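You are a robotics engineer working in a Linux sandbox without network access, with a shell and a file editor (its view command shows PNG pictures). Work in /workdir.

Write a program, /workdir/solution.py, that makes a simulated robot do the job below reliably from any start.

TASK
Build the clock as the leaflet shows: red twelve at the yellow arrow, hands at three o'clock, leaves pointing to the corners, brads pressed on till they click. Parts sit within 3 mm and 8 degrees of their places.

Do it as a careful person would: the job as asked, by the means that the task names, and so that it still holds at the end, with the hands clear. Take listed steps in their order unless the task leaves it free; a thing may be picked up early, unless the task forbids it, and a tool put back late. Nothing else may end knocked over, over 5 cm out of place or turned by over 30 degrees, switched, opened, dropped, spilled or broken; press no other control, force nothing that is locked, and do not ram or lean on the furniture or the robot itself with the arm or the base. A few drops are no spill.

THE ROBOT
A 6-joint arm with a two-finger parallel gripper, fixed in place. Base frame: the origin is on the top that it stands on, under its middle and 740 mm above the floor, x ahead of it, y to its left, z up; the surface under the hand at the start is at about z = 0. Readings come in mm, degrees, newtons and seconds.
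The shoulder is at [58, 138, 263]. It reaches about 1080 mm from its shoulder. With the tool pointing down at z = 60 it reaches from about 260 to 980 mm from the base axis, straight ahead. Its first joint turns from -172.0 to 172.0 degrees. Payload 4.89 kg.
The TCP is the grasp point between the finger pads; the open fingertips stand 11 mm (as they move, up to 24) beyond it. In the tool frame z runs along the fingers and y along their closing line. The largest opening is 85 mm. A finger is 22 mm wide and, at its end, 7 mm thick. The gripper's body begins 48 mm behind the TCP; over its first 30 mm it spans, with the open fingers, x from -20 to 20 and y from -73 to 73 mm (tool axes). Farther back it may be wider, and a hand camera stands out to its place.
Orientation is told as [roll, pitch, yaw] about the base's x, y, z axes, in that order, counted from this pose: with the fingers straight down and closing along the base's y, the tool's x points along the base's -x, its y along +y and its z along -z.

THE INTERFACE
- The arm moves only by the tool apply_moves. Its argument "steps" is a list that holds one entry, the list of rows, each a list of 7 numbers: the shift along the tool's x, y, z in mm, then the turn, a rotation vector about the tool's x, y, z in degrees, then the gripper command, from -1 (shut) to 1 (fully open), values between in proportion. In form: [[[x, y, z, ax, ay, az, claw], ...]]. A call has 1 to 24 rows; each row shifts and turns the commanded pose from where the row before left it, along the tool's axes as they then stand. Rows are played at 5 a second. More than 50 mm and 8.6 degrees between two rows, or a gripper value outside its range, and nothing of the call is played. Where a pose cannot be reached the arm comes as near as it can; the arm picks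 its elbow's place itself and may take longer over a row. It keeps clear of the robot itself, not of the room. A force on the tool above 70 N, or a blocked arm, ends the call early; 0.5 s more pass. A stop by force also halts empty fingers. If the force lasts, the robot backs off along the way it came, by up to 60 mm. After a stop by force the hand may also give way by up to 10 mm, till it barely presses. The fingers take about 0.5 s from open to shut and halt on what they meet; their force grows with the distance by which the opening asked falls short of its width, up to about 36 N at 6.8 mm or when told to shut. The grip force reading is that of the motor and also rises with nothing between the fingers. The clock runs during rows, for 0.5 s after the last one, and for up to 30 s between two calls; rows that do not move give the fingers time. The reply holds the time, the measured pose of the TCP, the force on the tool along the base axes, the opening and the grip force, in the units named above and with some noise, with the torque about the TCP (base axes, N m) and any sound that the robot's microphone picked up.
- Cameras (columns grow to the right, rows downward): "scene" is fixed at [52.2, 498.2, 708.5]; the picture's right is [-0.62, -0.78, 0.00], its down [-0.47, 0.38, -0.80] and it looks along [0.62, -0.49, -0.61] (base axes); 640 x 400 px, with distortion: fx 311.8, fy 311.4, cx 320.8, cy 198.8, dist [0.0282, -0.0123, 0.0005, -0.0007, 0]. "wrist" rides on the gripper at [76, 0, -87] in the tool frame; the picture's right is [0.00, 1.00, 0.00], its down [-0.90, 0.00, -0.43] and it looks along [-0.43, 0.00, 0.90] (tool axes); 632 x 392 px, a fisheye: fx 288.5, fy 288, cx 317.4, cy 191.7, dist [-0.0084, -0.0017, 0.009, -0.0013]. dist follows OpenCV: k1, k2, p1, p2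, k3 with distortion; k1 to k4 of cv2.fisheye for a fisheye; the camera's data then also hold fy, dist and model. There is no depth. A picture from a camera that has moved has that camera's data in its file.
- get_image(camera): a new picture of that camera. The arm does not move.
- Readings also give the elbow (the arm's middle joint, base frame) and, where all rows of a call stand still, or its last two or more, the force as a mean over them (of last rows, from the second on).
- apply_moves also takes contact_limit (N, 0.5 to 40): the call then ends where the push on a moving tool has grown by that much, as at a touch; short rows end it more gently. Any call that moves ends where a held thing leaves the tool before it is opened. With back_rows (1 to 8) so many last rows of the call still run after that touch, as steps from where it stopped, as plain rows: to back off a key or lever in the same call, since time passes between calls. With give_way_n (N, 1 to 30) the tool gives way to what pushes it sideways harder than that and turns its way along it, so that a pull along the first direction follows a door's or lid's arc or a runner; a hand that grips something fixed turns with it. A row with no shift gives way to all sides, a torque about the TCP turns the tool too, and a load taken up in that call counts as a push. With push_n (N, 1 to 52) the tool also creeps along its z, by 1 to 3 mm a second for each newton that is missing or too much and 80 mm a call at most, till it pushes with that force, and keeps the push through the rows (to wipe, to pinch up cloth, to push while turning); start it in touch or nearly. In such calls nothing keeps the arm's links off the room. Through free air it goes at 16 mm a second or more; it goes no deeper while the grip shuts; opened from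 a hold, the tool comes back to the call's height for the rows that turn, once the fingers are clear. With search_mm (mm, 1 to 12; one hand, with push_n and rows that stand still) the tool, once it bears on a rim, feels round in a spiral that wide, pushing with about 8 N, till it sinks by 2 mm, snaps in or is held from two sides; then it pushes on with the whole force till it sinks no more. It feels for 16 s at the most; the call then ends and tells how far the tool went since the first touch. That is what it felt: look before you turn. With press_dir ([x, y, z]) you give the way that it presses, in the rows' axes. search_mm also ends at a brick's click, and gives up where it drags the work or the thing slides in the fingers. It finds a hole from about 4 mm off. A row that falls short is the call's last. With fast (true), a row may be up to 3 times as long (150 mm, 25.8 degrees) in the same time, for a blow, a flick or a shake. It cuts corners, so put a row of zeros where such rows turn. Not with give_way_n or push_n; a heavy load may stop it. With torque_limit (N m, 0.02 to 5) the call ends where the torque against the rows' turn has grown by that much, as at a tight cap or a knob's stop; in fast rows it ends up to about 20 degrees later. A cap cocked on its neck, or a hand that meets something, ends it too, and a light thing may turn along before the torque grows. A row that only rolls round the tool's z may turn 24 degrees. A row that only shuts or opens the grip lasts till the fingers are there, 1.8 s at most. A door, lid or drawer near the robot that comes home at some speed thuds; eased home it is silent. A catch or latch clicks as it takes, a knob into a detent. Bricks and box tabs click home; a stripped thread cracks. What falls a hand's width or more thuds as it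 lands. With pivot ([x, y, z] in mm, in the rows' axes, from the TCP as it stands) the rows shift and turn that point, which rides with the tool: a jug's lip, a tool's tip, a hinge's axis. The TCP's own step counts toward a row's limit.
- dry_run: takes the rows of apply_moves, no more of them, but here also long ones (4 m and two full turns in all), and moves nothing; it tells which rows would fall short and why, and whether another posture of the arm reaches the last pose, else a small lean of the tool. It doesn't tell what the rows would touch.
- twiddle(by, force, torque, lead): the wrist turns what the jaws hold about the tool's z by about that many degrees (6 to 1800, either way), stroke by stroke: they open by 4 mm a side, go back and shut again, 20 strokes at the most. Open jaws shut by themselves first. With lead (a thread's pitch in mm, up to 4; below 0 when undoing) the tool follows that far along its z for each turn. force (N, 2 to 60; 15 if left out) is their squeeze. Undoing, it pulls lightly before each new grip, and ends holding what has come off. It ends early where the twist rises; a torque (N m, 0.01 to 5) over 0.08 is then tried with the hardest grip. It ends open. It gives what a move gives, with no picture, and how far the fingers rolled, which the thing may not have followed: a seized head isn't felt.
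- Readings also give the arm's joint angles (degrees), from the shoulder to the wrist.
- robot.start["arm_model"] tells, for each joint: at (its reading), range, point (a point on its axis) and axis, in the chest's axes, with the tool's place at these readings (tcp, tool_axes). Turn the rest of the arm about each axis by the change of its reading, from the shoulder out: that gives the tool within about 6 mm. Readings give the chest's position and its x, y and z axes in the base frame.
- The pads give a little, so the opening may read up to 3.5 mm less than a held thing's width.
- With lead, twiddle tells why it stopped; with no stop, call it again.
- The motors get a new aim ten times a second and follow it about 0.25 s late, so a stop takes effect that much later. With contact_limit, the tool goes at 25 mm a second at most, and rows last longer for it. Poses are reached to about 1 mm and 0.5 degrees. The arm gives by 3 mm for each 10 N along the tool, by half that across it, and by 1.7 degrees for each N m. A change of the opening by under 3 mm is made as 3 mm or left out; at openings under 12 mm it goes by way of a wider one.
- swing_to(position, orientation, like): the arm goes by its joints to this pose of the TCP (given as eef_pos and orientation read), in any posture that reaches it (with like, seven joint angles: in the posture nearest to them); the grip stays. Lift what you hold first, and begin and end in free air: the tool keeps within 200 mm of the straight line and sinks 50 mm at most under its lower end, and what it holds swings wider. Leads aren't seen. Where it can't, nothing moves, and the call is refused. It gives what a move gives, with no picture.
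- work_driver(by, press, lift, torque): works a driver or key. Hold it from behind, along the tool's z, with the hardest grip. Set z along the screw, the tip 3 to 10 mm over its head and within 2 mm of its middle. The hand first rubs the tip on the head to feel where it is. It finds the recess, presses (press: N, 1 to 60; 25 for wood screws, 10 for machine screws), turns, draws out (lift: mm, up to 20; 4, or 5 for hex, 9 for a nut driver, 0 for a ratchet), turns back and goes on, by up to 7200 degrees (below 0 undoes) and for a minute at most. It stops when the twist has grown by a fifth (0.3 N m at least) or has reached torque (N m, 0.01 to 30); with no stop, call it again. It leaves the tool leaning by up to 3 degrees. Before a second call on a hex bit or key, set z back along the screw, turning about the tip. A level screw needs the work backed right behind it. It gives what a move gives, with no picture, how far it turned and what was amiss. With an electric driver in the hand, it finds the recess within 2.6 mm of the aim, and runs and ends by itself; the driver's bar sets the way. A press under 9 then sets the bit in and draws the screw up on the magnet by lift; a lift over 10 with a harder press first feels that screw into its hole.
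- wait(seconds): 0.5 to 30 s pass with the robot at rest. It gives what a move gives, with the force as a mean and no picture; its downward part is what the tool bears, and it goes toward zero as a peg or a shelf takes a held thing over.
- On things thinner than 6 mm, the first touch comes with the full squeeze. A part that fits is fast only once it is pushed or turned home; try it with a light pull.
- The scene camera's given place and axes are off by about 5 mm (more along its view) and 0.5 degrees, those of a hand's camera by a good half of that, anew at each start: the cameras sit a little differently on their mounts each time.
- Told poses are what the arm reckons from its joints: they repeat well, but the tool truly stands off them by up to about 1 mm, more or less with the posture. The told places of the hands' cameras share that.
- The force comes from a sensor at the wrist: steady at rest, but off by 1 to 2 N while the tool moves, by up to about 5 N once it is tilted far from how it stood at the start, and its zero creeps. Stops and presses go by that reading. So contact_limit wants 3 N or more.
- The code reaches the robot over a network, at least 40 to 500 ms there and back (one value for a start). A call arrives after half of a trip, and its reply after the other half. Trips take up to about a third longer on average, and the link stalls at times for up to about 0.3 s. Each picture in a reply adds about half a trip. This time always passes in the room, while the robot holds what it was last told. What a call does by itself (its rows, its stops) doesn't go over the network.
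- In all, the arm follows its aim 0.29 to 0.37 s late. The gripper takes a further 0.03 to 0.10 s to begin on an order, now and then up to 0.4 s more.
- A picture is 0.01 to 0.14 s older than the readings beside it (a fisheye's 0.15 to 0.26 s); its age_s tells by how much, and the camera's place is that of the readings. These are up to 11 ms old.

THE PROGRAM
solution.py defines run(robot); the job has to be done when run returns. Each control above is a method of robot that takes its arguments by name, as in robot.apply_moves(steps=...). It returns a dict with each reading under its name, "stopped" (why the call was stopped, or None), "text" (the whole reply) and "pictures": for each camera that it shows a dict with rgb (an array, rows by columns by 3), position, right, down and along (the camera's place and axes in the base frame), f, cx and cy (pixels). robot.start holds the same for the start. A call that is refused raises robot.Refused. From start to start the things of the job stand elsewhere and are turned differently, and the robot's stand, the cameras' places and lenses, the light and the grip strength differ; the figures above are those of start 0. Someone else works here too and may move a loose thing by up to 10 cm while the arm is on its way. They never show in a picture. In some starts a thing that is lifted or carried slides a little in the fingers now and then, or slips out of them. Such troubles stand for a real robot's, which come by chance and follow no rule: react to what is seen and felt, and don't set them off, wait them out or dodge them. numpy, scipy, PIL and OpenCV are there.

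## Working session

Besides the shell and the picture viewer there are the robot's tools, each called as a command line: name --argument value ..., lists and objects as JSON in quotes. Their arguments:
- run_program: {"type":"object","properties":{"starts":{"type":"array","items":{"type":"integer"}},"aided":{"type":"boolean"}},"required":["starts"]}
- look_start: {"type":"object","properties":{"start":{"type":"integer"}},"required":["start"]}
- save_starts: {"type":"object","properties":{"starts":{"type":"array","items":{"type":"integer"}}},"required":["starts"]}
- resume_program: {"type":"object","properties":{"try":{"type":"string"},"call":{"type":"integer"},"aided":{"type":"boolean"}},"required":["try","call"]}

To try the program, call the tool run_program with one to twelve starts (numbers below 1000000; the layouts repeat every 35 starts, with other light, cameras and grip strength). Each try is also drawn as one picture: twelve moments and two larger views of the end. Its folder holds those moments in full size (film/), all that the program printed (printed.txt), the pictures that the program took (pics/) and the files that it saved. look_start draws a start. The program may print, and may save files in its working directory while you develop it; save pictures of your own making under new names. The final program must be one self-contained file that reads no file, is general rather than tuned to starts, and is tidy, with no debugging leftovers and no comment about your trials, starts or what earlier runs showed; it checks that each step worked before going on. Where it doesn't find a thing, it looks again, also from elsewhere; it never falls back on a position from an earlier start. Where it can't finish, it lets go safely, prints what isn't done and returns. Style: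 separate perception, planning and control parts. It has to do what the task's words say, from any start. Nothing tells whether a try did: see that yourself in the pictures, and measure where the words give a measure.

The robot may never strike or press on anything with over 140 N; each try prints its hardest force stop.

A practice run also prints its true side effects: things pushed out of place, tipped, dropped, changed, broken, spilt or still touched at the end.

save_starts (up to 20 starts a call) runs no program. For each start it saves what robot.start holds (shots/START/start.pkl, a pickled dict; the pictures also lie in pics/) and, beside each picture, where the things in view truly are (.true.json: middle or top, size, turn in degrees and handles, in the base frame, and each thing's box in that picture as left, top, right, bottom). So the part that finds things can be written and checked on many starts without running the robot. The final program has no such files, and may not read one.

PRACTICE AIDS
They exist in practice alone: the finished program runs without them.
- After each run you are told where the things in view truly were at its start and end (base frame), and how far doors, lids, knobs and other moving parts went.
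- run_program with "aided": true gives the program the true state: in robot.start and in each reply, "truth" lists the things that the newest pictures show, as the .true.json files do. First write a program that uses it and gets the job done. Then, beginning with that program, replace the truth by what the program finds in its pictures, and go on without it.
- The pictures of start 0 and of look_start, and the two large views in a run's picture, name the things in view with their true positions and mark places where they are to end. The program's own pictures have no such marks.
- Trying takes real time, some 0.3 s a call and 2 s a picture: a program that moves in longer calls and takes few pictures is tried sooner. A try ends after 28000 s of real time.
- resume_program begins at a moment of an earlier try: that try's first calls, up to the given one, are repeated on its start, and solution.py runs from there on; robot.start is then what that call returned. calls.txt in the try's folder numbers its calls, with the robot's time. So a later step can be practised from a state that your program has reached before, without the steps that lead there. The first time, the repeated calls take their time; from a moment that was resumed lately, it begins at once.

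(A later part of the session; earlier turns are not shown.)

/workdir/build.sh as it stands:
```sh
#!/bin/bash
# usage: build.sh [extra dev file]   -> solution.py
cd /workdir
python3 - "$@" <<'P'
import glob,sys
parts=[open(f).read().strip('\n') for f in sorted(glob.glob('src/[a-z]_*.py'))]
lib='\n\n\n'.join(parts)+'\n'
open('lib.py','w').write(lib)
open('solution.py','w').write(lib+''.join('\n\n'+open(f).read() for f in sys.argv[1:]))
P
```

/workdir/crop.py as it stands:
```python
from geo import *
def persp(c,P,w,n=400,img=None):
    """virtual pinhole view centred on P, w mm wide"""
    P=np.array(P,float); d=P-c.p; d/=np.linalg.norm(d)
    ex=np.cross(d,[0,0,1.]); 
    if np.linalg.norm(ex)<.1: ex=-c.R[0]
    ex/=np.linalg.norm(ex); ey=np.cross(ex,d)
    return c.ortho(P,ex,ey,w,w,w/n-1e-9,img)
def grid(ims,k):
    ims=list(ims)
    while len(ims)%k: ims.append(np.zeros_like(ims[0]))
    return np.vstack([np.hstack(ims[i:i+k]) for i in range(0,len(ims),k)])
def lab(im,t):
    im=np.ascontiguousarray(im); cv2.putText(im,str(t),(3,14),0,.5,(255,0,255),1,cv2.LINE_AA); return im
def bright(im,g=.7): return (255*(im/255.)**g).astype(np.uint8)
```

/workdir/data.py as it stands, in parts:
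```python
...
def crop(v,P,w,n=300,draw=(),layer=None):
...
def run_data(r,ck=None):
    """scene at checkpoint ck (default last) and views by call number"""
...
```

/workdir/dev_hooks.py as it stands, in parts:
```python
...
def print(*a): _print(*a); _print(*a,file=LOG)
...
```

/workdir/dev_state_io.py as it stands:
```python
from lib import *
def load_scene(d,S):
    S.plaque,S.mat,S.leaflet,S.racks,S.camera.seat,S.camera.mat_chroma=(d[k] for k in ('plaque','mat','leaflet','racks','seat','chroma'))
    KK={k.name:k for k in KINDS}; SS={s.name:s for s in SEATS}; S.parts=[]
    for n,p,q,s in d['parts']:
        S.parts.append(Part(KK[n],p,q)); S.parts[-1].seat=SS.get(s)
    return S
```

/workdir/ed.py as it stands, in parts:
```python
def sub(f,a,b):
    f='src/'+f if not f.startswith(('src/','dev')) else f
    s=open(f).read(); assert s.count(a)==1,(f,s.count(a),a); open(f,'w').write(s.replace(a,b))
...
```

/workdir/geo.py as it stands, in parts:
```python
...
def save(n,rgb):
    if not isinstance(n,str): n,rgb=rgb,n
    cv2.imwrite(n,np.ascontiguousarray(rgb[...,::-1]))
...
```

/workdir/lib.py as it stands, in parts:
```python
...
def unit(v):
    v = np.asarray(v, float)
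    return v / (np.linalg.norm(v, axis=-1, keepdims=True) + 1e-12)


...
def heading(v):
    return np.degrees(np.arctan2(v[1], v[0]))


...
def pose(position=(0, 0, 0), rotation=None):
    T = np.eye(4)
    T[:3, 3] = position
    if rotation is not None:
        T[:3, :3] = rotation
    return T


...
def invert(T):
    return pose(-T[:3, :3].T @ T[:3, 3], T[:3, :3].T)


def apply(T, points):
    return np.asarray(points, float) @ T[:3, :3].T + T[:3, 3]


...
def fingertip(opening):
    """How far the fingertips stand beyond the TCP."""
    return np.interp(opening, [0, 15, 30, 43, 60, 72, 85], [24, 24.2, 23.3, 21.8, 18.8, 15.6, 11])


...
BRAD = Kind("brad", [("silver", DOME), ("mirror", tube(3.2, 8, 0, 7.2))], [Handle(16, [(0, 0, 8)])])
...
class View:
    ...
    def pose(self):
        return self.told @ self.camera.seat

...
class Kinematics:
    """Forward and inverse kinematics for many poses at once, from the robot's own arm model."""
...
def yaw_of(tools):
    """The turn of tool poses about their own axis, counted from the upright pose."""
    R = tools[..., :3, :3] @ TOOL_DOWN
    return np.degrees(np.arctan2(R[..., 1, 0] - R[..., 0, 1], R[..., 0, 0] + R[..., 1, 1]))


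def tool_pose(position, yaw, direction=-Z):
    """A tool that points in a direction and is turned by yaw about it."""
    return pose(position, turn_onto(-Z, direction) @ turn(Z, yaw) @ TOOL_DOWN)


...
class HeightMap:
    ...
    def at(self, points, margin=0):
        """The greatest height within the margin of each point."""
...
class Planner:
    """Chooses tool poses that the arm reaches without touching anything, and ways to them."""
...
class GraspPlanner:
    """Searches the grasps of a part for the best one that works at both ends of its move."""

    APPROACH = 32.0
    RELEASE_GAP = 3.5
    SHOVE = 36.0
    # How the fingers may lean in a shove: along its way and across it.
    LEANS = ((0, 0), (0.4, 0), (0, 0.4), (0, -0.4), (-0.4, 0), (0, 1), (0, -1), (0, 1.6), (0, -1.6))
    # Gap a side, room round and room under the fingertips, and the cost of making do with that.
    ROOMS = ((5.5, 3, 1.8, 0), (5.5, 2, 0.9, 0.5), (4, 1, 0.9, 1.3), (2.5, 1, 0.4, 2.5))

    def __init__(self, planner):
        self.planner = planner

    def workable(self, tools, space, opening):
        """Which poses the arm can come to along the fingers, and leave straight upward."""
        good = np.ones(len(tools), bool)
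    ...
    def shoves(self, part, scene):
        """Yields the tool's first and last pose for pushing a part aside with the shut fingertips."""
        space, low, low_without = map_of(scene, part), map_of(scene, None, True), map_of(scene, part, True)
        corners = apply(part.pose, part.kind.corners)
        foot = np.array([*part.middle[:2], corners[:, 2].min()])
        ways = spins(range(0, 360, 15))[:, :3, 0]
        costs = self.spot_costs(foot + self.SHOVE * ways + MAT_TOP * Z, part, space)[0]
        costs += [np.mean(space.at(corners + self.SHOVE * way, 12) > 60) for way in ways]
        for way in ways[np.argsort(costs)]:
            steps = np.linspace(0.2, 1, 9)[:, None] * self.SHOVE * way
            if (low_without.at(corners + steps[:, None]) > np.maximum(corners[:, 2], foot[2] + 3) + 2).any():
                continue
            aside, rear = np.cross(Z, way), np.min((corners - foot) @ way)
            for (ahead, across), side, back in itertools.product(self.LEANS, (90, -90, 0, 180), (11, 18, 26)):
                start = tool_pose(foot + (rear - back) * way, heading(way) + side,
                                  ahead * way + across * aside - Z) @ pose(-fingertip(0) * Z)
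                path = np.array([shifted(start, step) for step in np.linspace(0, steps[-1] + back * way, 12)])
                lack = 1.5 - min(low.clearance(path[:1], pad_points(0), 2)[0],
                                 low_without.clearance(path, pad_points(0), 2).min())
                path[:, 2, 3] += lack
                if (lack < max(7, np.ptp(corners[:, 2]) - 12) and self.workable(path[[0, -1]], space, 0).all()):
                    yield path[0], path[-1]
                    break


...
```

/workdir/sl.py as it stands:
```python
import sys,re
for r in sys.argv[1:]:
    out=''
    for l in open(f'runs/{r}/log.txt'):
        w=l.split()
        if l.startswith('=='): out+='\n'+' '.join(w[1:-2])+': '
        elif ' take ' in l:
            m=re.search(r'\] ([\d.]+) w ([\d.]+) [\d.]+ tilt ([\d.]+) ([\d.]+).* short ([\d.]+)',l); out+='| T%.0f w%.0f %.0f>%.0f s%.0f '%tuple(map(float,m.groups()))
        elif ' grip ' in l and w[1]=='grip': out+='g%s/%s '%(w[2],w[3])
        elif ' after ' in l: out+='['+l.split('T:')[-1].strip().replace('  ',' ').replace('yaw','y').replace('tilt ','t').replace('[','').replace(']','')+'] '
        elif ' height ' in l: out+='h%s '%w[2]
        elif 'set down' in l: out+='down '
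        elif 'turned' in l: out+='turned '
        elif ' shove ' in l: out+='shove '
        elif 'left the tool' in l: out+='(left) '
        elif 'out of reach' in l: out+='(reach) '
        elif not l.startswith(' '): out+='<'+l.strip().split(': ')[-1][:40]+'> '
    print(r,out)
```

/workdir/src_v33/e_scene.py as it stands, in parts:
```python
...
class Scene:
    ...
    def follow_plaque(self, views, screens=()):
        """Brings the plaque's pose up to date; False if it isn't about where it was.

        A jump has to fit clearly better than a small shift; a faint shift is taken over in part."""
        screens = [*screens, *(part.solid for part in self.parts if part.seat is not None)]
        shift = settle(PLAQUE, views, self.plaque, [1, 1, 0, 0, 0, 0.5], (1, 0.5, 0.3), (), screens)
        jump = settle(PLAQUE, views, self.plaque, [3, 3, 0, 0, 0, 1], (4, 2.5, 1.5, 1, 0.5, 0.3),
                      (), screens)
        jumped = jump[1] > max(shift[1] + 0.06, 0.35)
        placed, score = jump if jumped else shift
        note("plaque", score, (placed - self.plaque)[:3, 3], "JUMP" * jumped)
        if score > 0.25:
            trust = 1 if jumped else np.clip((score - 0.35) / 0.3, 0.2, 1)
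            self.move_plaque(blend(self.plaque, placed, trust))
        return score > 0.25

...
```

```bash
cd /workdir && sed -i 's/"JUMP" \* jumped/"JUMP" * bool(jumped)/' src/e_scene.py && python3 mk.py dev_x.py 050_start76 301; cat runs/052_start76/log.txt
```

```text
== #302 brad of the teal gear t=500 cpu=1/86MB
    316 take brad [598.63  -1.18   7.33] 0.0 w 16 5.5 tilt 0.0 0.15 tip [0.  0.  2.5] short 0.0
    320 measure 1.16 [ 0.03 -0.    0.03] 0.0
    320 measured [-0.11  0.1   0.67] [0. 0. 0.] T:none
    322 grip 16.0 26.6 [0.02 0.39 0.14]
DROPPED [628.7  93.2  92.3]
brad of the teal gear: the part has slipped out of the fingers
    348 take brad [540.   148.11   7.49] 0.0 w 16 5.5 tilt 0.0 0.15 tip [0.  0.  1.5] short 0.0
    352 measure 1.23 [-0.   -0.05 -0.  ] 0.0
    352 measured [-0.27 -0.25  0.51] [-0.  0. -0.] T:none
    355 grip 15.7 27.0 [-0.38  0.13 -0.26]
== #360 end t=612 cpu=9/219MB
```

resume_program --try "050_start76" --call 301 --aided true

```text
start 76: the program ran to its end; ended at 1829 s after 666 calls; force stops 0; side effects: none; picture: runs/053_start76/film.png
truly, at the start (base frame, mm): clock plaque middle [405.0, 60.0, 35.0], turned 134.0 degrees; cream dial ring middle [283.0, -120.0, 12.0], turned -95.0 degrees; short hour hand middle [565.0, 218.0, 13.0], turned -45.0 degrees; long minute hand middle [632.0, 285.0, 12.0], turned -45.0 degrees; gold gear middle [682.0, 95.0, 14.0], turned -135.0 degrees; teal gear middle [608.0, 155.0, 14.0], turned 60.0 degrees; orange gear middle [668.0, 256.0, 14.0], turned -120.0 degrees; wooden bobbin middle [774.0, 269.0, 15.0], turned 162.0 degrees; white gear middle [805.0, 214.0, 14.0], turned -51.0 degrees; wooden bobbin middle [789.0, 80.0, 7.0], turned 93.0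 degrees; red cast flower middle [385.0, -216.0, 28.0], turned -135.0 degrees; yellow cast flower middle [266.0, -296.0, 24.0], turned 36.0 degrees; red cast flower middle [336.0, -265.0, 28.0], turned -135.0 degrees; blue cast flower middle [435.0, -166.0, 28.0], turned -135.0 degrees; green leaf sprig middle [173.0, -193.0, 26.0], turned 135.0 degrees; green leaf sprig middle [223.0, -243.0, 26.0], turned 135.0 degrees
truly, at the end (base frame, mm): clock plaque middle [405.0, 60.0, 35.0], turned 134.0 degrees; cream dial ring middle [405.0, 60.0, 32.0], turned 134.0 degrees; short hour hand middle [397.0, 71.0, 43.0], turned 42.0 degrees; long minute hand middle [388.0, 45.0, 51.0], turned 132.0 degrees; gold gear middle [436.0, -46.0, 34.0], turned -167.0 degrees; teal gear middle [514.0, 32.0, 34.0], turned 45.0 degrees; orange gear middle [469.0, -1.0, 47.0], turned -152.0 degrees; wooden bobbin middle [394.0, -27.0, 35.0], turned 127.0 degrees; white gear middle [395.0, -27.0, 47.0], turned -82.0 degrees; wooden bobbin middle [469.0, -1.0, 35.0], turned 51.0 degrees; red cast flower middle [385.0, -216.0, 28.0], turned -135.0 degrees; yellow cast flower middle [266.0, -296.0, 24.0], turned 36.0 degrees; red cast flower middle [336.0, -265.0, 28.0], turned -135.0 degrees; blue cast flower middle [435.0, -166.0, 28.0], turned -135.0 degrees; green leaf sprig middle [173.0, -193.0, 26.0], turned 135.0 degrees; green leaf sprig middle [223.0, -243.0, 26.0], turned 135.0 degrees
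brad of the teal gear: the part has slipped out of the fingers
brad of the gold gear: the part has slipped out of the fingers
brad of the white gear: the part has slipped out of the fingers
brad of the orange gear: the part has slipped out of the fingers
brad of the orange gear: there is no way to grip the part
brad of the orange gear: there is no way to grip the part
brad of the hands: there is no way to grip the part
brad of the hands: there is no way to grip the part
brad of the hands: there is no way to grip the part
brad of the hands: there is no way to grip the part
brad of the hands: there is no way to grip the part
brad of the hands: there is no way to grip the part
brad of the hands: there is no way to grip the part
brad of the hands: there is no way to grip the part
brad of the hands: the jaws did not close on the part as planned
brad of the hands: the part has slipped out of the fingers
BUILT
```

```bash
cd /workdir && python3 sl.py 053_start76; grep -v " plaque \| above \| before \| in hand \| after " runs/053_start76/log.txt | cut -c1-190 | head -150
```

```text
053_start76 
#302 brad of the teal gear: | T0 w16 0>0 s0 g16.0/27.1 <DROPPED [630.   93.6  92.2]> <the part has slipped out of the fingers> | T0 w16 0>0 s0 g15.7/27.2 [-0.5 -0.2 0.1 y+0.0 t1/0] h2.13 
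#375 brad of the gold gear: | T0 w16 0>0 s0 g15.2/26.2 <DROPPED [530.6 -69.2  44. ]> <the part has slipped out of the fingers> | T0 w16 0>0 s0 g16.0/26.7 [-27.3 105.6 13.9 y+0.0 t0/0] h4.05 h1.95 
#448 brad of the white gear: | T0 w16 0>0 s0 g16.0/26.5 <DROPPED [630.   93.4  85.6]> <the part has slipped out of the fingers> | T0 w16 0>0 s0 g16.0/26.7 [-73.3 111.2 27.3 y+0.0 t0/0] h1.56 
#527 brad of the orange gear: | T0 w16 0>0 s0 g15.2/26.8 <DROPPED [484.4   5.3  89.4]> <the part has slipped out of the fingers> <there is no way to grip the part> <there is no way to grip the part> | T179 w16 35>60 s7 g16.0/26.7 down | T179 w16 35>60 s7 g15.2/27.1 down | T88 w16 10>60 s6 g15.7/26.9 down | T0 w16 0>0 s0 g15.7/27.0 [ 0.1 0.1 -0.4 y+0.0 t0/0] h1.47 
#726 brad of the hands: <there is no way to grip the part> <there is no way to grip the part> <there is no way to grip the part> <there is no way to grip the part> <there is no way to grip the part> <there is no way to grip the part> <there is no way to grip the part> <there is no way to grip the part> | T40 w16 3>42 s0 g12.5/26.8 <the jaws did not close on the part as pl> shove | T84 w16 12>60 s6 g15.7/26.4 down | T0 w16 0>0 s0 g16.0/26.4 <DROPPED [576.9 147.1  78. ]> <the part has slipped out of the fingers> | T0 w16 0>0 s0 g16.0/26.9 [-1.4 -0.4 -0.5 y+0.0 t0/0] h3.36 h1.46 <BUILT> 
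#965 end: 
== #302 brad of the teal gear t=500 cpu=1/86MB
    316 take brad [598.63  -1.15   7.27] 0.0 w 16 5.5 tilt 0.0 0.15 tip [0.  0.  2.5] short 0.0
    320 measure 1.16 [0.03 0.02 0.03] 0.0
    320 measured [-0.13  0.24  0.73] [0. 0. 0.] T:[ 0.5 -1.1 -0. ] yaw+0.0 tilt 0/0
    323 grip 16.0 27.1 [-0.02 -0.08  0.14]
DROPPED [630.   93.6  92.2]
brad of the teal gear: the part has slipped out of the fingers
    349 take brad [540.05 147.99   7.36] 0.0 w 16 5.5 tilt 0.0 0.15 tip [0.  0.  2.5] short 0.0
    353 measure 1.18 [-0.05  0.04 -0.06] 0.0
    353 measured [-0.68  0.21  0.64] [0. 0. 0.] T:[ 0.6 -1.2 -0. ] yaw+0.0 tilt 0/0
    355 grip 15.7 27.2 [-0.13  0.5  -0.36]
    364 height 2.13 1.6 [-0.5 -0.6  0.6]
    367 on seat 1.26 [0.07 0.34 0.29] [  -0.16    0.12 -149.99]
    367 seated T:[ 0.2 -0.5  1.2] yaw+0.0 tilt 0/0 T:[ 0.2 -0.1  1.5] yaw+0.0 tilt 0/0
    372 press 15 0.85
   #373 {'push_n': 28} [513.7, 32.6, 76.6] F [-5.8, -0.2, 27.0] op 0.0 17.4 {'heard': 'snap'}
    373 press 28 -0.15
== #375 brad of the gold gear t=633 cpu=9/219MB
    389 take brad [530.88 -68.92   7.41] 0.0 w 16 5.5 tilt 0.0 0.15 tip [0.  0.  1.5] short 0.0
    393 measure 1.1 [-0.01 -0.   -0.02] 0.0
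    393 measured [-0.29  0.16  0.59] [ 0.  0. -0.] T:[ 0.4 -1.2 -0. ] yaw+0.0 tilt 0/0
    396 grip 15.2 26.2 [ 0.14 -0.13 -0.26]
DROPPED [530.6 -69.2  44. ]
brad of the gold gear: the part has slipped out of the fingers
    421 take brad [ 482.79 -121.33    7.33] 0.0 w 16 5.5 tilt 0.0 0.15 tip [0.  0.  2.5] short 0.0
    426 measure 1.08 [-0.08  0.04 -0.07] 0.0
    426 measured [-0.69  0.5   0.67] [0. 0. 0.] T:[82.9 84.8 -0. ] yaw+0.0 tilt 0/0
    428 grip 16.0 26.7 [-0.43  0.05  0.34]
    437 height 4.05 1.6 [-0.3  0.5 -0.2]
    438 height 1.95 1.6 [-0.6  0.8  0.6]
    441 on seat 1.29 [0.13 0.22 0.83] [  -0.14    0.14 -135.  ]
    441 seated T:none T:none
   #446 {'push_n': 15} [434.9, -44.0, 76.7] F [-2.7, 1.9, 16.1] op 0.0 17.3 {'heard': 'snap'}
    446 press 15 -0.49
== #448 brad of the white gear t=760 cpu=19/231MB
    462 take brad [564.85 -35.     7.12] 0.0 w 16 5.5 tilt 0.0 0.15 tip [0.  0.  2.5] short 0.0
    466 measure 1.18 [-0.   -0.   -0.01] 0.0
    466 measured [-0.42  0.12  0.88] [0. 0. 0.] T:[ 0.6 -1.1 -0. ] yaw+0.0 tilt 0/0
    468 grip 16.0 26.5 [-0.19  0.34 -0.46]
DROPPED [630.   93.4  85.6]
brad of the white gear: the part has slipped out of the fingers
    494 take brad [692.95 124.47   7.22] 0.0 w 16 5.5 tilt 0.0 0.15 tip [0.  0.  2.5] short 0.0
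    498 measure 1.19 [-0.05  0.   -0.06] 0.0
    498 measured [-0.68  0.04  0.78] [ 0.  0. -0.] T:[ 0.7 -1.5 -0. ] yaw+0.0 tilt 0/0
    500 grip 16.0 26.7 [ 0.36 -0.11 -0.46]
    509 height 1.56 1.6 [-0.3  0.8  1.7]
    512 on seat 0.82 [-0.07  0.47  1.41] [  -0.19    0.11 -165.02]
    519 on seat 0.84 [0.37 0.15 0.71] [  -0.19    0.11 -164.96]
    519 seated T:[-0.4 -0.8  0.8] yaw+0.0 tilt 0/0 T:[-0.  -0.6  1.6] yaw+0.0 tilt 0/0
   #525 {'push_n': 15} [394.7, -25.9, 89.9] F [-1.9, 1.8, 13.6] op 0.0 17.4 {'heard': 'snap'}
    525 press 15 -0.25
== #527 brad of the orange gear t=901 cpu=27/231MB
    542 take brad [531.03 -68.47   7.27] 0.0 w 16 5.5 tilt 0.0 0.15 tip [0.  0.  2.5] short 0.0
    546 measure 1.11 [-0.04  0.   -0.04] 0.0
    546 measured [-0.49  0.17  0.73] [ 0.  0. -0.] T:[ 0.5 -1.7 -0. ] yaw+0.0 tilt 0/0
    549 grip 15.2 26.8 [0.08 0.06 0.04]
DROPPED [484.4   5.3  89.4]
brad of the orange gear: the part has slipped out of the fingers
brad of the orange gear: there is no way to grip the part
brad of the orange gear: there is no way to grip the part
    615 take brad [725.79 135.53  19.14] 178.68 w 16 5.5 tilt 34.69 60.0 tip [-4.71  0.    3.67] short 6.64
    619 measure 1.03 [0.08 0.02 0.14] 0.87
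    619 gap -0.72
    619 measured [-0.19 -0.17  0.03] [-0.42 -0.69  0.31] T:[ 0.3 -1.6  0.7] yaw+0.0 tilt 180/179
    622 grip 16.0 26.7 [-0.33  0.11 -0.09]
    627 set down [656.23 119.64  22.64] 84.1
    643 take brad [642.68 107.64  19.19] 179.43 w 16 5.5 tilt 35.44 60.0 tip [-4.71  0.    3.67] short 6.64
    647 measure 1.02 [0.1  0.   0.16] 0.67
    647 gap -0.65
    647 measured [-0.16 -0.04  0.05] [-0.09 -0.66  0.07] T:[ 0.3 -0.6  0.6] yaw+0.0 tilt 180/180
    650 grip 15.2 27.1 [-0.11 -0.03  0.19]
    655 set down [602.82 152.13  22.45] 84.2
    671 take brad [602.83 153.08  14.61] 87.64 w 16 5.5 tilt 9.64 60.0 tip [ 3.42 -0.    3.27] short 5.79
    675 measure 0.91 [-0.01 -0.01  0.07] 0.5
    675 gap -1.39
    675 measured [0.12 0.09 0.08] [-0.05  0.44 -0.24] T:[ 0.7 -1.1  1.1] yaw+0.0 tilt 90/87
    678 grip 15.7 26.9 [ 0.52 -0.54 -0.08]
    682 set down [620.67 104.23  16.04] 18.5
    698 take brad [622.95 105.53   7.08] 0.0 w 16 5.5 tilt 0.0 0.15 tip [0.  0.  2.5] short 0.0
    702 measure 1.18 [0.03 0.03 0.01] 0.0
    702 measured [-0.3   0.12  0.92] [-0.  0.  0.] T:[ 0.3 -1.6 -0. ] yaw+0.0 tilt 0/0
    706 grip 15.7 27.0 [-0.15 -0.55  0.14]
    715 height 1.47 1.6 [0.4 0.5 0.5]
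    718 on seat 1.38 [-0.31  0.42  1.28] [  -0.16    0.12 -150.01]
    718 seated T:[ 0.6 -1.5  0.3] yaw+0.0 tilt 0/0 T:[ 0.3 -1.1  1.6] yaw+0.0 tilt 0/0
    723 press 15 -0.21
   #724 {'push_n': 28} [468.1, -0.3, 89.5] F [-5.9, 2.8, 26.9] op 0.0 17.4 {'heard': 'snap'}
    724 press 28 -1.21
== #726 brad of the hands t=1308 cpu=70/324MB
brad of the hands: there is no way to grip the part
brad of the hands: there is no way to grip the part
brad of the hands: there is no way to grip the part
brad of the hands: there is no way to grip the part
brad of the hands: there is no way to grip the part
brad of the hands: there is no way to grip the part
brad of the hands: there is no way to grip the part
brad of the hands: there is no way to grip the part
    831 take brad [546.48   8.57  10.46] 40.2 w 16 2.5 tilt 3.03 42.12 tip [ 3.96 -6.86  6.42] short 0.0
    835 measure 0.77 [ 0.06  0.07 -0.07] 0.81
    835 gap -2.8
    835 measured [ 0.32  0.1  -0.09] [ 0.54  0.35 -0.49] T:[-35.5  26.7  32. ] yaw+0.0 tilt 0/41
    837 grip 12.5 26.8 [-0.44 -0.31  0.58]
brad of the hands: the jaws did not close on the part as planned
    860 shove [538.04 -18.68  34.38] [576.22  19.5   34.38] [576.1  19.1  34.5]
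    876 take brad [584.73  43.97  14.54] 84.44 w 16 5.5 tilt 12.44 60.0 tip [ 3.33 -0.    2.92] short 6.49
    881 measure 0.86 [-0.04  0.02 -0.11] 0.13
    881 gap -1.54
    881 measured [-0.07 -0.01 -0.11] [-0.   -0.13 -0.  ] T:[ 0.5 -0.7  1. ] yaw+0.0 tilt 86/85
    884 grip 15.7 26.4 [-0.28  0.08 -0.27]
    888 set down [619.64 104.38  15.4 ] 11.8
    904 take brad [621.54 106.74   7.23] 0.0 w 16 5.5 tilt 0.0 0.15 tip [0.  0.  2.5] short 0.0
    908 measure 1.18 [-0.03  0.01 -0.03] 0.0
    908 measured [-0.49 -0.01  0.77] [-0.  0. -0.] T:[ 0.9 -0.7 -0. ] yaw+0.0 tilt 0/0
    912 grip 16.0 26.4 [-0.55 -0.53 -0.06]
DROPPED [576.9 147.1  78. ]
brad of the hands: the part has slipped out of the fingers
    938 take brad [510.61 134.49   7.18] 0.0 w 16 5.5 tilt 0.0 0.15 tip [0.  0.  2.5] short 0.0
    942 measure 1.21 [ 0.   -0.   -0.01] 0.0
    942 measured [-0.43 -0.01  0.82] [0. 0. 0.] T:[ 0.8 -0.5 -0. ] yaw+0.0 tilt 0/0
    944 grip 16.0 26.9 [ 0.38 -0.18  0.14]
    953 height 3.36 1.6 [ 0.  -0.1 -0.2]
    954 height 1.46 1.6 [-0.6 -0.3  0.8]
    957 on seat 1.06 [0.05 0.46 0.49] [  -0.16    0.12 -149.99]
    957 seated T:[ 63.8 -62.7  -3.6] yaw+0.0 tilt 0/0 T:[ 63.8 -62.2  -3.1] yaw+0.0 tilt 0/0
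    962 press 15 -0.33
   #963 {'push_n': 28} [405.1, 60.8, 92.6] F [-6.7, 2.0, 29.2] op 0.0 16.9 {'heard': 'snap'}
    963 press 28 -1.03
BUILT
== #965 end t=1826 cpu=151/324MB
```

View /workdir/runs/053_start76/film.png

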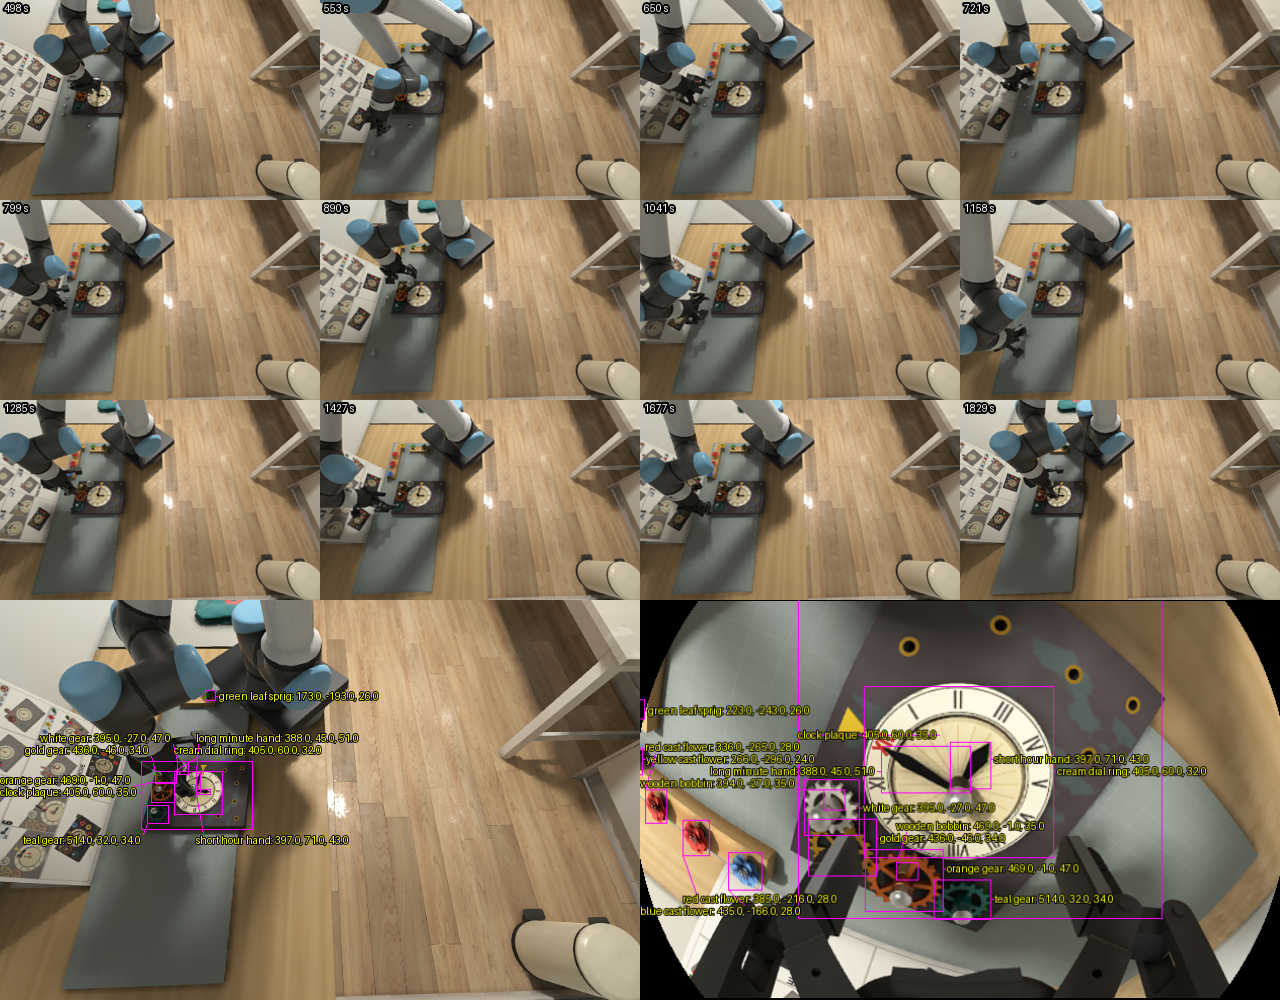

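```bash
cd /workdir && cat data.py; cat > t_b.py <<'EOF'
import lib; lib.note=lambda *a:None
from data import *
S,V=run_data('053_start76',726)
for p in S.parts:
    if p.seat is None and p.kind is BRAD: print(p.kind.name,p.middle,p.tilt,p.quality,apply(invert(S.plaque),p.middle),p.pose[:3,2]@S.plaque[:3,:3])
ns=[n for n in V.numbers if 726<n<832]; print(ns)
c=np.array((546,8,14.))
save('v/a.png',grid([lab(crop(V[n],c,60,200),str(n)) for n in ns[-12:]],6))
EOF
./build.sh; OMP_NUM_THREADS=1 python3 t_b.py
```

```text
from lib import *
from crop import save,bright,grid,lab
import pickle,os,time
np.set_printoptions(suppress=True,linewidth=170,precision=2)
RUNS=['007_start5','007_start10','008_start0','008_start28','009_start56','009_start69','009_start46','009_start41','009_start50','009_start64']
def load(r):
    o,M,T,st=pickle.load(open(f'runs/{r}/shots.pkl','rb')); cam=Camera()
    V={}
    for x in o: V.setdefault(x[0],[]).append(View(cam,*x[1:]))
    f=f'runs/{r}/cal.pkl'
    if not os.path.exists(f):
        plq=[t for t in T if t['name'].startswith('clock')][0]
        P0=pose([*plq['centre'][:2],28],turn(Z,plq['yaw']))
        def place(x,v): return invert(v.told@nudged(np.eye(4),x[6:12]))@nudged(P0,x[:6])
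        x,sc=align(PLAQUE,V['cal'],place,[5,5,5,.2,.2,2,4,4,4,.5,.5,.5],(5,4,2.5,1.5,1,.5,.3,.3))
        print(r,x.round(2),round(sc,2)); cam.seat=nudged(np.eye(4),x[6:12]); P=nudged(P0,x[:6])
        pts=apply(P,np.array([(a,b,-20) for a in np.linspace(-150,150,20) for b in (-115,115)]))
        ch=np.median(np.concatenate([sampled(v.layer('chroma'),v.project(pts[v.shows(pts)])[None])[0] for v in V['cal']]),0)[:2]
        pickle.dump((cam.seat,ch,P),open(f,'wb'))
    cam.seat,cam.mat_chroma,P=pickle.load(open(f,'rb'))
    return V,M,T,P
def crop(v,P,w,n=300,draw=(),layer=None):
    P=np.array(P,float); e=v.eye; d=unit(P-e); ex=np.cross(d,Z); ex=unit(ex if np.linalg.norm(ex)>.05 else -v.pose[:3,0]); ey=np.cross(ex,d)
    a=(np.arange(n)+.5)/n*w-w/2; G=P+a[None,:,None]*ex-a[:,None,None]*ey
    src=v.rgb if layer is None else np.dstack([(255*v.layer(l)).astype(np.uint8) for l in (layer*3)[:3]])
    im=bright(cv2.remap(src,v.project(G).astype(np.float32),None,cv2.INTER_CUBIC)).copy()
    for sh,T in draw:
        sh=getattr(sh,'shape',sh) if not isinstance(sh,np.ndarray) else sh
        Q=apply(T,sh.points[sh.visible_edges(apply(invert(T),e))[0]]) if hasattr(sh,'points') else apply(T,sh)
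        Q=e+(Q-e)*(((P-e)@d)/((Q-e)@d))[:,None]-P
        for q in Q: cv2.circle(im,(int((q@ex/w+.5)*n*8-4),int((-q@ey/w+.5)*n*8-4)),7,(255,0,255),-1,cv2.LINE_AA,3)
    return im
def kind_of(name):
    return {'cream':RING,'short':HOUR_HAND,'long':MINUTE_HAND,'gold':GOLD_GEAR,'teal':TEAL_GEAR,'orange':ORANGE_GEAR,'white':WHITE_GEAR,'wooden':BOBBIN,'red':RED_FLOWER,'yellow':YELLOW_FLOWER,'blue':BLUE_FLOWER,'green':SPRIG}.get(name.split()[0])
def scene(r):
    V,M,T,P=load(r); S=Scene(); S.camera=V['cal'][0].camera
    S.plaque,S.mat,S.leaflet,S.racks,pp=pickle.load(open(f'runs/{r}/scene.pkl','rb'))
    KK={k.name:k for k in globals().values() if isinstance(k,Kind)}
    S.parts=[Part(KK[n],p,q) for n,p,q in pp]; return V,M,T,S
def nearest(vs,h,n=3): return sorted([v for v in vs if v.shows(h)[0]],key=lambda v:np.linalg.norm(v.eye-h))[:n]
import json,glob
from dev_state_io import load_scene
def run_data(r,ck=None):
    """scene at checkpoint ck (default last) and views by call number"""
    C,L=pickle.load(open(f'runs/{r}/ck.pkl','rb')); S=load_scene(C[ck or max(C)],Scene()); V={}
    files=sorted(f for f in glob.glob(f'runs/{r}/pics/*_wrist.png') if not f.endswith('/000_wrist.png'))
    files.sort(key=lambda f:int(os.path.basename(f).split('_')[0]))
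    class Lazy(dict):
        def __missing__(self,n):
            k=[x[0] for x in L].index(n); f=files[k]; p=json.load(open(f[:-3]+'json')); p['rgb']=cv2.imread(f)[...,::-1].copy()
            self[n]=View(S.camera,p,L[k][1],L[k][2]); return self[n]
    V=Lazy(); V.numbers=[x[0] for x in L]; V.C=C; return S,V
def raw_views(r,S,n=None):
    """views of a run without checkpoints (opening taken as 85)"""
    C,L=pickle.load(open('runs/046_start21/ck.pkl','rb'))
    fs=sorted(glob.glob(f'runs/{r}/pics/*_wrist.png'),key=lambda f:int(f.split('/')[-1].split('_')[0]))
    def pic(f):
        p=json.load(open(f[:-3]+'json')); p['rgb']=cv2.imread(f)[...,::-1].copy(); return p
    f0=sorted(glob.glob('runs/046_start21/pics/*_wrist.png'),key=lambda f:int(f.split('/')[-1].split('_')[0]))[1]
    mount=invert(L[0][1])@View(S.camera,pic(f0),np.eye(4),85).told
    return [View(S.camera,pic(f),View(S.camera,pic(f),np.eye(4),85).told@invert(mount),85) for f in fs[1:n]]
brad [546.53   5.82  15.05] 86.3197278865732 0.8387131546149671 [-138.58  -62.78  -12.32] [0.01 1.   0.07]
[730, 733, 736, 740, 743, 746, 749, 753, 756, 759, 763, 766, 769, 772, 776, 779, 782, 785, 789, 792, 795, 798, 801, 805, 808, 811, 815, 818, 821, 824, 828, 831]
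```

View /workdir/v/a.png

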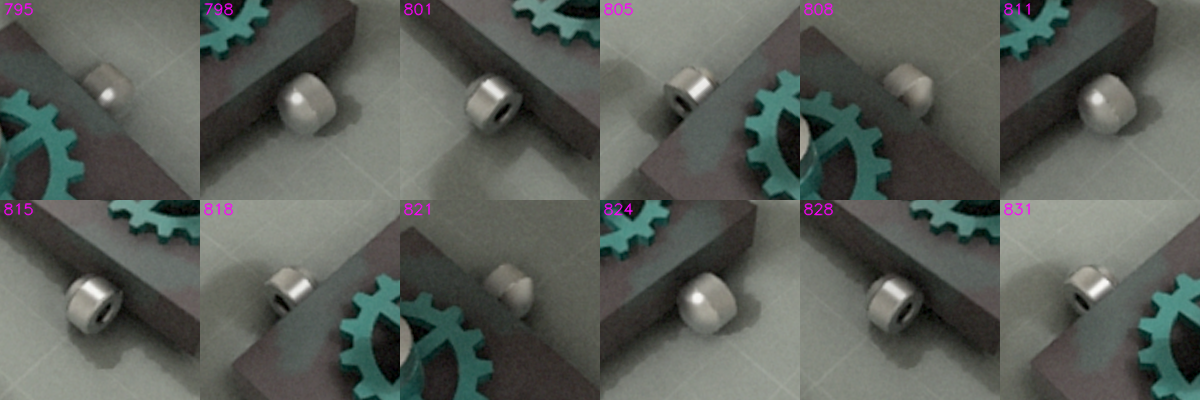

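```bash
cd /workdir && cat src/h_space.py; cat src/b_hand.py
```

```text
# ======================================================================================
# Planning: free space, routes and viewpoints.
# ======================================================================================

class HeightMap:
    """The workplace as a map of heights, to test tool poses against."""

    ORIGIN, SIZE = np.array([-300.0, -900.0]), (1750, 1550)
    COARSE, STEP = 5, 0.1
    TALL = 2000.0

    def __init__(self):
        self.heights = np.zeros(self.SIZE, np.int16)
        self._widened = {}

    def add(self, triangles):
        """Raises the map to the highest corner of each triangle."""
        corners = (triangles[..., :2] - self.ORIGIN).round().astype(np.int32)
        low = np.clip(corners.min(axis=(0, 1)), 0, None)
        high = np.maximum(corners.max(axis=(0, 1)) + 1, low)
        region = self.heights[low[1]:high[1], low[0]:high[0]]
        if region.size:
            layer, tops = np.zeros_like(region), triangles[..., 2].max(axis=1)
            for k in np.argsort(tops):
                cv2.fillConvexPoly(layer, corners[k] - low, round(tops[k] / self.STEP))
            np.maximum(region, layer, out=region)
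        self._widened.clear()

    def at(self, points, margin=0):
        """The greatest height within the margin of each point."""
        cell = 1 if margin < 8 else self.COARSE
        if margin not in self._widened:
            heights = self.heights
            if cell > 1:
                heights = cv2.dilate(heights, np.ones((cell, cell), np.uint8))
                heights = np.ascontiguousarray(heights[cell // 2::cell, cell // 2::cell])
            size = 2 * round(margin / cell) + 1
            self._widened[margin] = cv2.dilate(
                heights, cv2.getStructuringElement(cv2.MORPH_ELLIPSE, (size, size)))
        heights = self._widened[margin]
        index = ((points[..., :2] - self.ORIGIN + 0.5) / cell).astype(int)
        return self.STEP * heights[np.clip(index[..., 1], 0, heights.shape[0] - 1),
                                   np.clip(index[..., 0], 0, heights.shape[1] - 1)]

    def clearance(self, tools, points, margin):
        """For each tool pose, how high the lowest of these points on the tool stays."""
        clouds = (placed_by(batch, points) for batch in batches(tools, 100))
        return np.concatenate([(cloud[..., 2] - self.at(cloud, margin)).min(axis=1)
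                               for cloud in clouds])


def pad_points(opening, gap=0.0):
    """Points on the fingertips, all the way from this opening to one that is a gap wider a side."""
    half, tip = opening / 2, fingertip(opening)
    pads = both_sides((-11, half, tip - 38), (11, half + 7 + gap, tip))
    points = np.concatenate([box_points(*pad, 3.2) for pad in pads])
    return points[(np.abs(points[:, 0]) > 10.9) | (points[:, 2] > tip - 0.1)]


def hand_points(opening):
    return np.concatenate([box_points(*part, 13) for part in finger_links(opening) + HAND_BODY])


def placed_by(tools, points):
    return points @ tools[:, :3, :3].transpose(0, 2, 1) + tools[:, None, :3, 3]


def nearest_to_segment(points, start, end):
    """For each row, the least distance of its points from its segment."""
    along, points = (end - start)[:, None], points - start[:, None]
    share = np.clip(np.sum(points * along, axis=2) / np.sum(along * along, axis=2), 0, 1)
    return np.linalg.norm(points - share[..., None] * along, axis=2).min(axis=1)


def hand_clear(tools, space, opening):
    return space.clearance(tools, hand_points(opening), 7) > 4


def map_of(scene, but=None, low=False):
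    """The heights of the workplace; walls are taken to stand close behind and beside the mat.

    For what stays low, there is room under the sides of the leaning leaflet."""
    space = HeightMap()
    space.add(stand_triangles())
    if scene.mat is not None:
        x, y = MAT_HALF
        space.add(apply(scene.mat, sheet(rectangle(MAT_HALF))))
        for near, far in (((-2000, y + 230), (2000, 2000)), ((-2000, -y), (-x - 200, 2000))):
            space.add(apply(scene.mat, box((*near, 0), (*far, HeightMap.TALL))))
        (width, length), lean = LEAFLET_HALF, np.radians(LEAFLET_LEAN)
        for up in np.arange(0, 2 * length, 8.0):
            top, back = 6 + (up + 8) * np.cos(lean), 2 * length * np.sin(lean) + 30
            half = width - 40 if low and top > 80 else width + 2
            front = up * np.sin(lean) - 2
            space.add(apply(scene.leaflet, box((-half, front, 0),
                                               (half, front + 6 if low and top <= 80 else back, top))))
    if scene.plaque is not None:
        space.add(apply(scene.plaque, np.concatenate(PLAQUE_SOLID)))
    for T, half in zip(scene.racks, RACK_HALVES):
        space.add(apply(T, rack_solid(half)))
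    for part in scene.parts:
        if part is not but:
            space.add(part.solid)
    return space


class Planner:
    """Chooses tool poses that the arm reaches without touching anything, and ways to them."""

    LINK_RADIUS = 62
    UNSEEN = 48.0    # how high a part may reach that lies where none is known

    def __init__(self, kinematics):
        self.kinematics = kinematics

    def postures(self, tools, space, opening):
        """For each pose the joints, whether the arm takes it without coming near itself, and
        whether its links and the hand's body stay clear of the workplace."""
        joints, reached = self.kinematics.inverse(tools)
        _, points, axes = self.kinematics.forward(joints)
        hand = placed_by(tools, hand_points(opening))
        wrist = np.stack([tools[:, :3, 3] - length * tools[:, :3, 2]
                          for length in (170, 205, 245, 280)] + [points[:, 4]], axis=1)
        elbow = points[:, 2] + 131 * axes[:, 1]
        for start, end, room in ((points[:, 0], points[:, 1], 143), (points[:, 1], elbow, 135)):
            reached &= nearest_to_segment(hand, start, end) > 90
            reached &= nearest_to_segment(wrist, start, end) > room
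        forearm = np.linspace(points[:, 3], points[:, 2], 6, axis=1)
        links = np.concatenate([forearm, wrist[:, [0, 2, 4]]], axis=1)
        room = (links[..., 2] - space.at(links, self.LINK_RADIUS)).min(axis=1)
        return joints, reached, (room > self.LINK_RADIUS) & hand_clear(tools, space, opening)

    def arm_clear(self, tools, space, opening):
        """Which poses are in reach with the hand's body and the arm's links clear."""
        good = hand_clear(tools, space, opening)
        if good.any():
            _, reached, clear = self.postures(tools[good], space, opening)
            good[good] = reached & clear
        return good

    def sweep(self, start, goal):
        """Poses from start to goal, turning the way round that the last joint allows."""
        joints = self.kinematics.inverse(np.array([start, goal]))[0]
        swing = joints[1] - joints[0]
        spin = swing[0] - swing[-1]
        spin += wrap(yaw_of(goal) - yaw_of(start) - spin)
        lean = angle(start[:3, 2], goal[:3, 2])
        count = int(max(distance(start, goal) / 36, np.hypot(spin, lean) / 6.5)) + 1
        return np.array([tool_pose(start[:3, 3] + share * (goal[:3, 3] - start[:3, 3]),
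                                   yaw_of(start) + share * spin,
                                   start[:3, 2] + share * (goal[:3, 2] - start[:3, 2]))
                         for share in np.linspace(0, 1, count + 1)[1:]])

    def routes(self, start, goal, space, opening, gap, load):
        """Yields free ways between two poses: straight, over the top, or by way of the middle.

        The arm may rise out of a tight spot, and work its way out of a strained posture."""
        def lifted(T, height):
            return shifted(T, max(0, height - T[2, 3]) * Z)

        def middle(T):
            base = self.kinematics.points[0] * (1, 1, 0)
            position = base + 400 * unit((T[:3, 3] - base) * (1, 1, 0)) + T[2, 3] * Z
            return tool_pose(position, yaw_of(T))

        ways = [[]]
        for heights in ((75, 95, 115, 140), (175, 215, 335)):
            ends = [(lifted(start, height), lifted(goal, height)) for height in heights]
            ways += [[up, down] for up, down in ends]
            for up, down in ends[1:]:
                ways += [[up, middle(up), down], [up, middle(down), down],
                         [up, middle(up), middle(down), down], [middle(up), middle(down)],
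                         [middle(up), down], [up, middle(down)]]
        tips = np.vstack([pad_points(opening), load])
        least = min(gap, space.clearance(np.array([start, goal]), tips, 5).min() - 1)
        for stations in ways:
            stations = [start] + stations + [goal]
            way = np.concatenate([self.sweep(a, b) for a, b in zip(stations, stations[1:])])
            fine = np.array([blend(a, b, share) for a, b in zip([start, *way], way)
                             for share in (0.25, 0.5, 0.75, 1)])
            aside = np.minimum(*(np.linalg.norm((fine - end)[:, :2, 3], axis=1) for end in (start, goal)))
            low = placed_by(fine, tips)[..., 2].min(axis=1) < self.UNSEEN
            if ((space.clearance(fine, tips, 5) < np.where(aside > 15, gap, least))
                    | (low & (aside > 15))).any():
                continue
            poses = np.array([start, *way])
            joints, reached, clear = self.postures(poses, space, opening)
            reached |= ~np.logical_or.accumulate(reached)
            clear |= [np.linalg.norm((T - start)[:2, 3]) + np.linalg.norm(turn_between(T, start)) < 8
                      for T in poses]
            if (reached & clear).all() and np.abs(np.diff(joints, axis=0)).max() < 40:
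                yield way

    def viewpoint(self, target, reach, space, opening, gap, now, wish=None, unlike=()):
        """A tool pose from which the hand camera sees the target from about that far.

        wish is the line of sight that is preferred; those in unlike are to be avoided."""
        candidates, costs, sights = [], [], []
        for yaw in np.arange(-180, 180, 15.0):
            forward, left = turn(Z, yaw) @ X, turn(Z, yaw) @ Y
            for pitch, roll in ((0, 0), (12, 0), (25, 0), (40, 0), (-14, 0), (-28, 0), (-42, 0),
                                (0, 20), (0, -20), (-20, 20), (-20, -20), (20, 20), (20, -20)):
                direction = -Z + np.tan(np.radians(pitch)) * forward + np.tan(np.radians(roll)) * left
                T = tool_pose((0, 0, 0), yaw, direction)
                for slant, longer in ((28, 1), (10, 1), (22, 1.25), (0, 1.25), (10, 1.6)):
                    sight = T[:3, :3] @ turn(Y, -slant) @ Z
                    position = target - longer * reach * sight - T[:3, :3] @ CAMERA_PLACE
                    candidates.append(shifted(T, position))
                    sights.append(sight)
                    costs.append(np.hypot(pitch, roll) / 30 + 4 * (longer - 1) + (28 - slant) / 60)
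        candidates, costs, sights = np.array(candidates), np.array(costs), np.array(sights)
        costs += np.abs(wrap(yaw_of(candidates) - yaw_of(now))) / 250
        costs += np.clip(angle(sights, -Z) - 45, 0, None) / 8
        if wish is not None:
            costs += angle(sights, wish) / 12
        for other in unlike:
            costs += np.clip(42 - angle(sights, other), 0, None) / 8
        for back in (25, 45, 70):
            blocker = target - back * sights
            costs += 3 * (space.at(blocker) > blocker[:, 2] + 2)
        order = np.argsort(costs)
        for batch in np.array_split(order, 12):
            batch = batch[space.clearance(candidates[batch], pad_points(opening), 5) > gap]
            yield from candidates[batch[self.arm_clear(candidates[batch], space, opening)]]
# ======================================================================================
# The robot's hand and stand.
# ======================================================================================

WIDEST = 85.0
CAMERA_PLACE = np.array([76.0, 0.0, -87.0])
HAND_BODY = [((-20, -73, -95), (20, 73, -48)), ((-56, -42, -160), (42, 42, -88)),
             ((42, -20, -125), (100, 20, -78))]
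STAND_PLATE = np.array([(-112, -218, 70), (150, 152, 101)])


def fingertip(opening):
    """How far the fingertips stand beyond the TCP."""
    return np.interp(opening, [0, 15, 30, 43, 60, 72, 85], [24, 24.2, 23.3, 21.8, 18.8, 15.6, 11])


def both_sides(low, high):
    return [(low, high), ((low[0], -high[1], low[2]), (high[0], -low[1], high[2]))]


def finger_links(opening):
    half, tip = opening / 2, fingertip(opening)
    return (both_sides((-14, half, tip - 58), (14, half + 28, tip - 38))
            + both_sides((-20, half, tip - 75), (20, min(73, half + 48), tip - 52)))


def hand_boxes(opening):
    """What the hand covers in its own camera's picture."""
    half, tip = opening / 2, fingertip(opening)
    return (both_sides((-11.5, half - 0.5, tip - 38), (11.5, half + 9, tip + 0.8))
            + both_sides((-20, half - 2, -90), (20, half + 42, tip - 33))
            + [((-22, -40, -100), (24, 40, -46))])


def hand_triangles(opening):
    return np.concatenate([box(*part) for part in hand_boxes(opening)])


def stand_triangles():
    """The plate that the arm stands on, its shoulder and the camera mast."""
    return np.concatenate([box(STAND_PLATE[0] * (1, 1, 0), STAND_PLATE[1]),
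                           lathe([(70, 0), (70, 330), (0, 330)], at=(60, 0, 0)),
                           lathe([(52, 0), (52, 900), (0, 900)], at=(-100, -165, 0))])
```

```bash
cd /workdir && cat > /tmp/e.py <<'EOF'
from ed import sub
sub('src/i_grasps.py','''        for way in ways[np.argsort(costs)]:
            steps = np.linspace(0.2, 1, 9)[:, None] * self.SHOVE * way
            if (low_without.at(corners + steps[:, None]) > np.maximum(corners[:, 2], foot[2] + 3) + 2).any():
                continue
            aside, rear = np.cross(Z, way), np.min((corners - foot) @ way)
            for (ahead, across), side, back in itertools.product(self.LEANS, (90, -90, 0, 180), (11, 18, 26)):
                start = tool_pose(foot + (rear - back) * way, heading(way) + side,
                                  ahead * way + across * aside - Z) @ pose(-fingertip(0) * Z)
''','''        core = corners - 2.5 * unit((corners - foot) * (1, 1, 0))    # it may scrape along a wall
        for way in ways[np.argsort(costs)]:
            steps = np.linspace(0.2, 1, 9)[:, None] * self.SHOVE * way
            if (low_without.at(core + steps[:, None]) > np.maximum(core[:, 2], foot[2] + 3) + 2).any():
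                continue
            aside, rear = np.cross(Z, way), np.min((corners - foot) @ way)
            for (ahead, across, shift), side, back in itertools.product(
                    self.LEANS, (90, -90, 0, 180), (11, 18, 26)):
                start = tool_pose(foot + (rear - back) * way + shift * aside, heading(way) + side,
                                  ahead * way + across * aside - Z) @ pose(-fingertip(0) * Z)
''')
sub('src/i_grasps.py','''    # How the fingers may lean in a shove: along its way and across it.
    LEANS = ((0, 0), (0.4, 0), (0, 0.4), (0, -0.4), (-0.4, 0), (0, 1), (0, -1), (0, 1.6), (0, -1.6))
''','''    # How the fingers may lean in a shove, along its way and across it, and how far aside they go.
    LEANS = ((0, 0, 0), (0.4, 0, 0), (0, 0.4, 0), (0, -0.4, 0), (-0.4, 0, 0), (0, 0, 5), (0, 0, -5),
             (0, 1, 0), (0, -1, 0), (0, 1.6, 0), (0, -1.6, 0))
''')
EOF
PYTHONPATH=. python3 /tmp/e.py; cat > t_b.py <<'EOF'
import lib; lib.note=lambda *a:None
from data import *
S,V=run_data('053_start76',726)
p=[p for p in S.parts if p.seat is None and p.kind is BRAD][0]
G=GraspPlanner(Planner(Kinematics(V.C[726]['start'])))
t0=time.time()
for a,b in itertools.islice(G.shoves(p,S),5): print(apply(a,24*Z),apply(b,24*Z),a[:3,2],yaw_of(a),time.time()-t0)
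EOF
./build.sh; OMP_NUM_THREADS=1 python3 t_b.py; grep -n "def unit" -A4 src/a_geometry.py
```

```text
26:def unit(v):
27-    v = np.asarray(v, float)
28-    return v / (np.linalg.norm(v, axis=-1, keepdims=True) + 1e-12)
29-
30-
```

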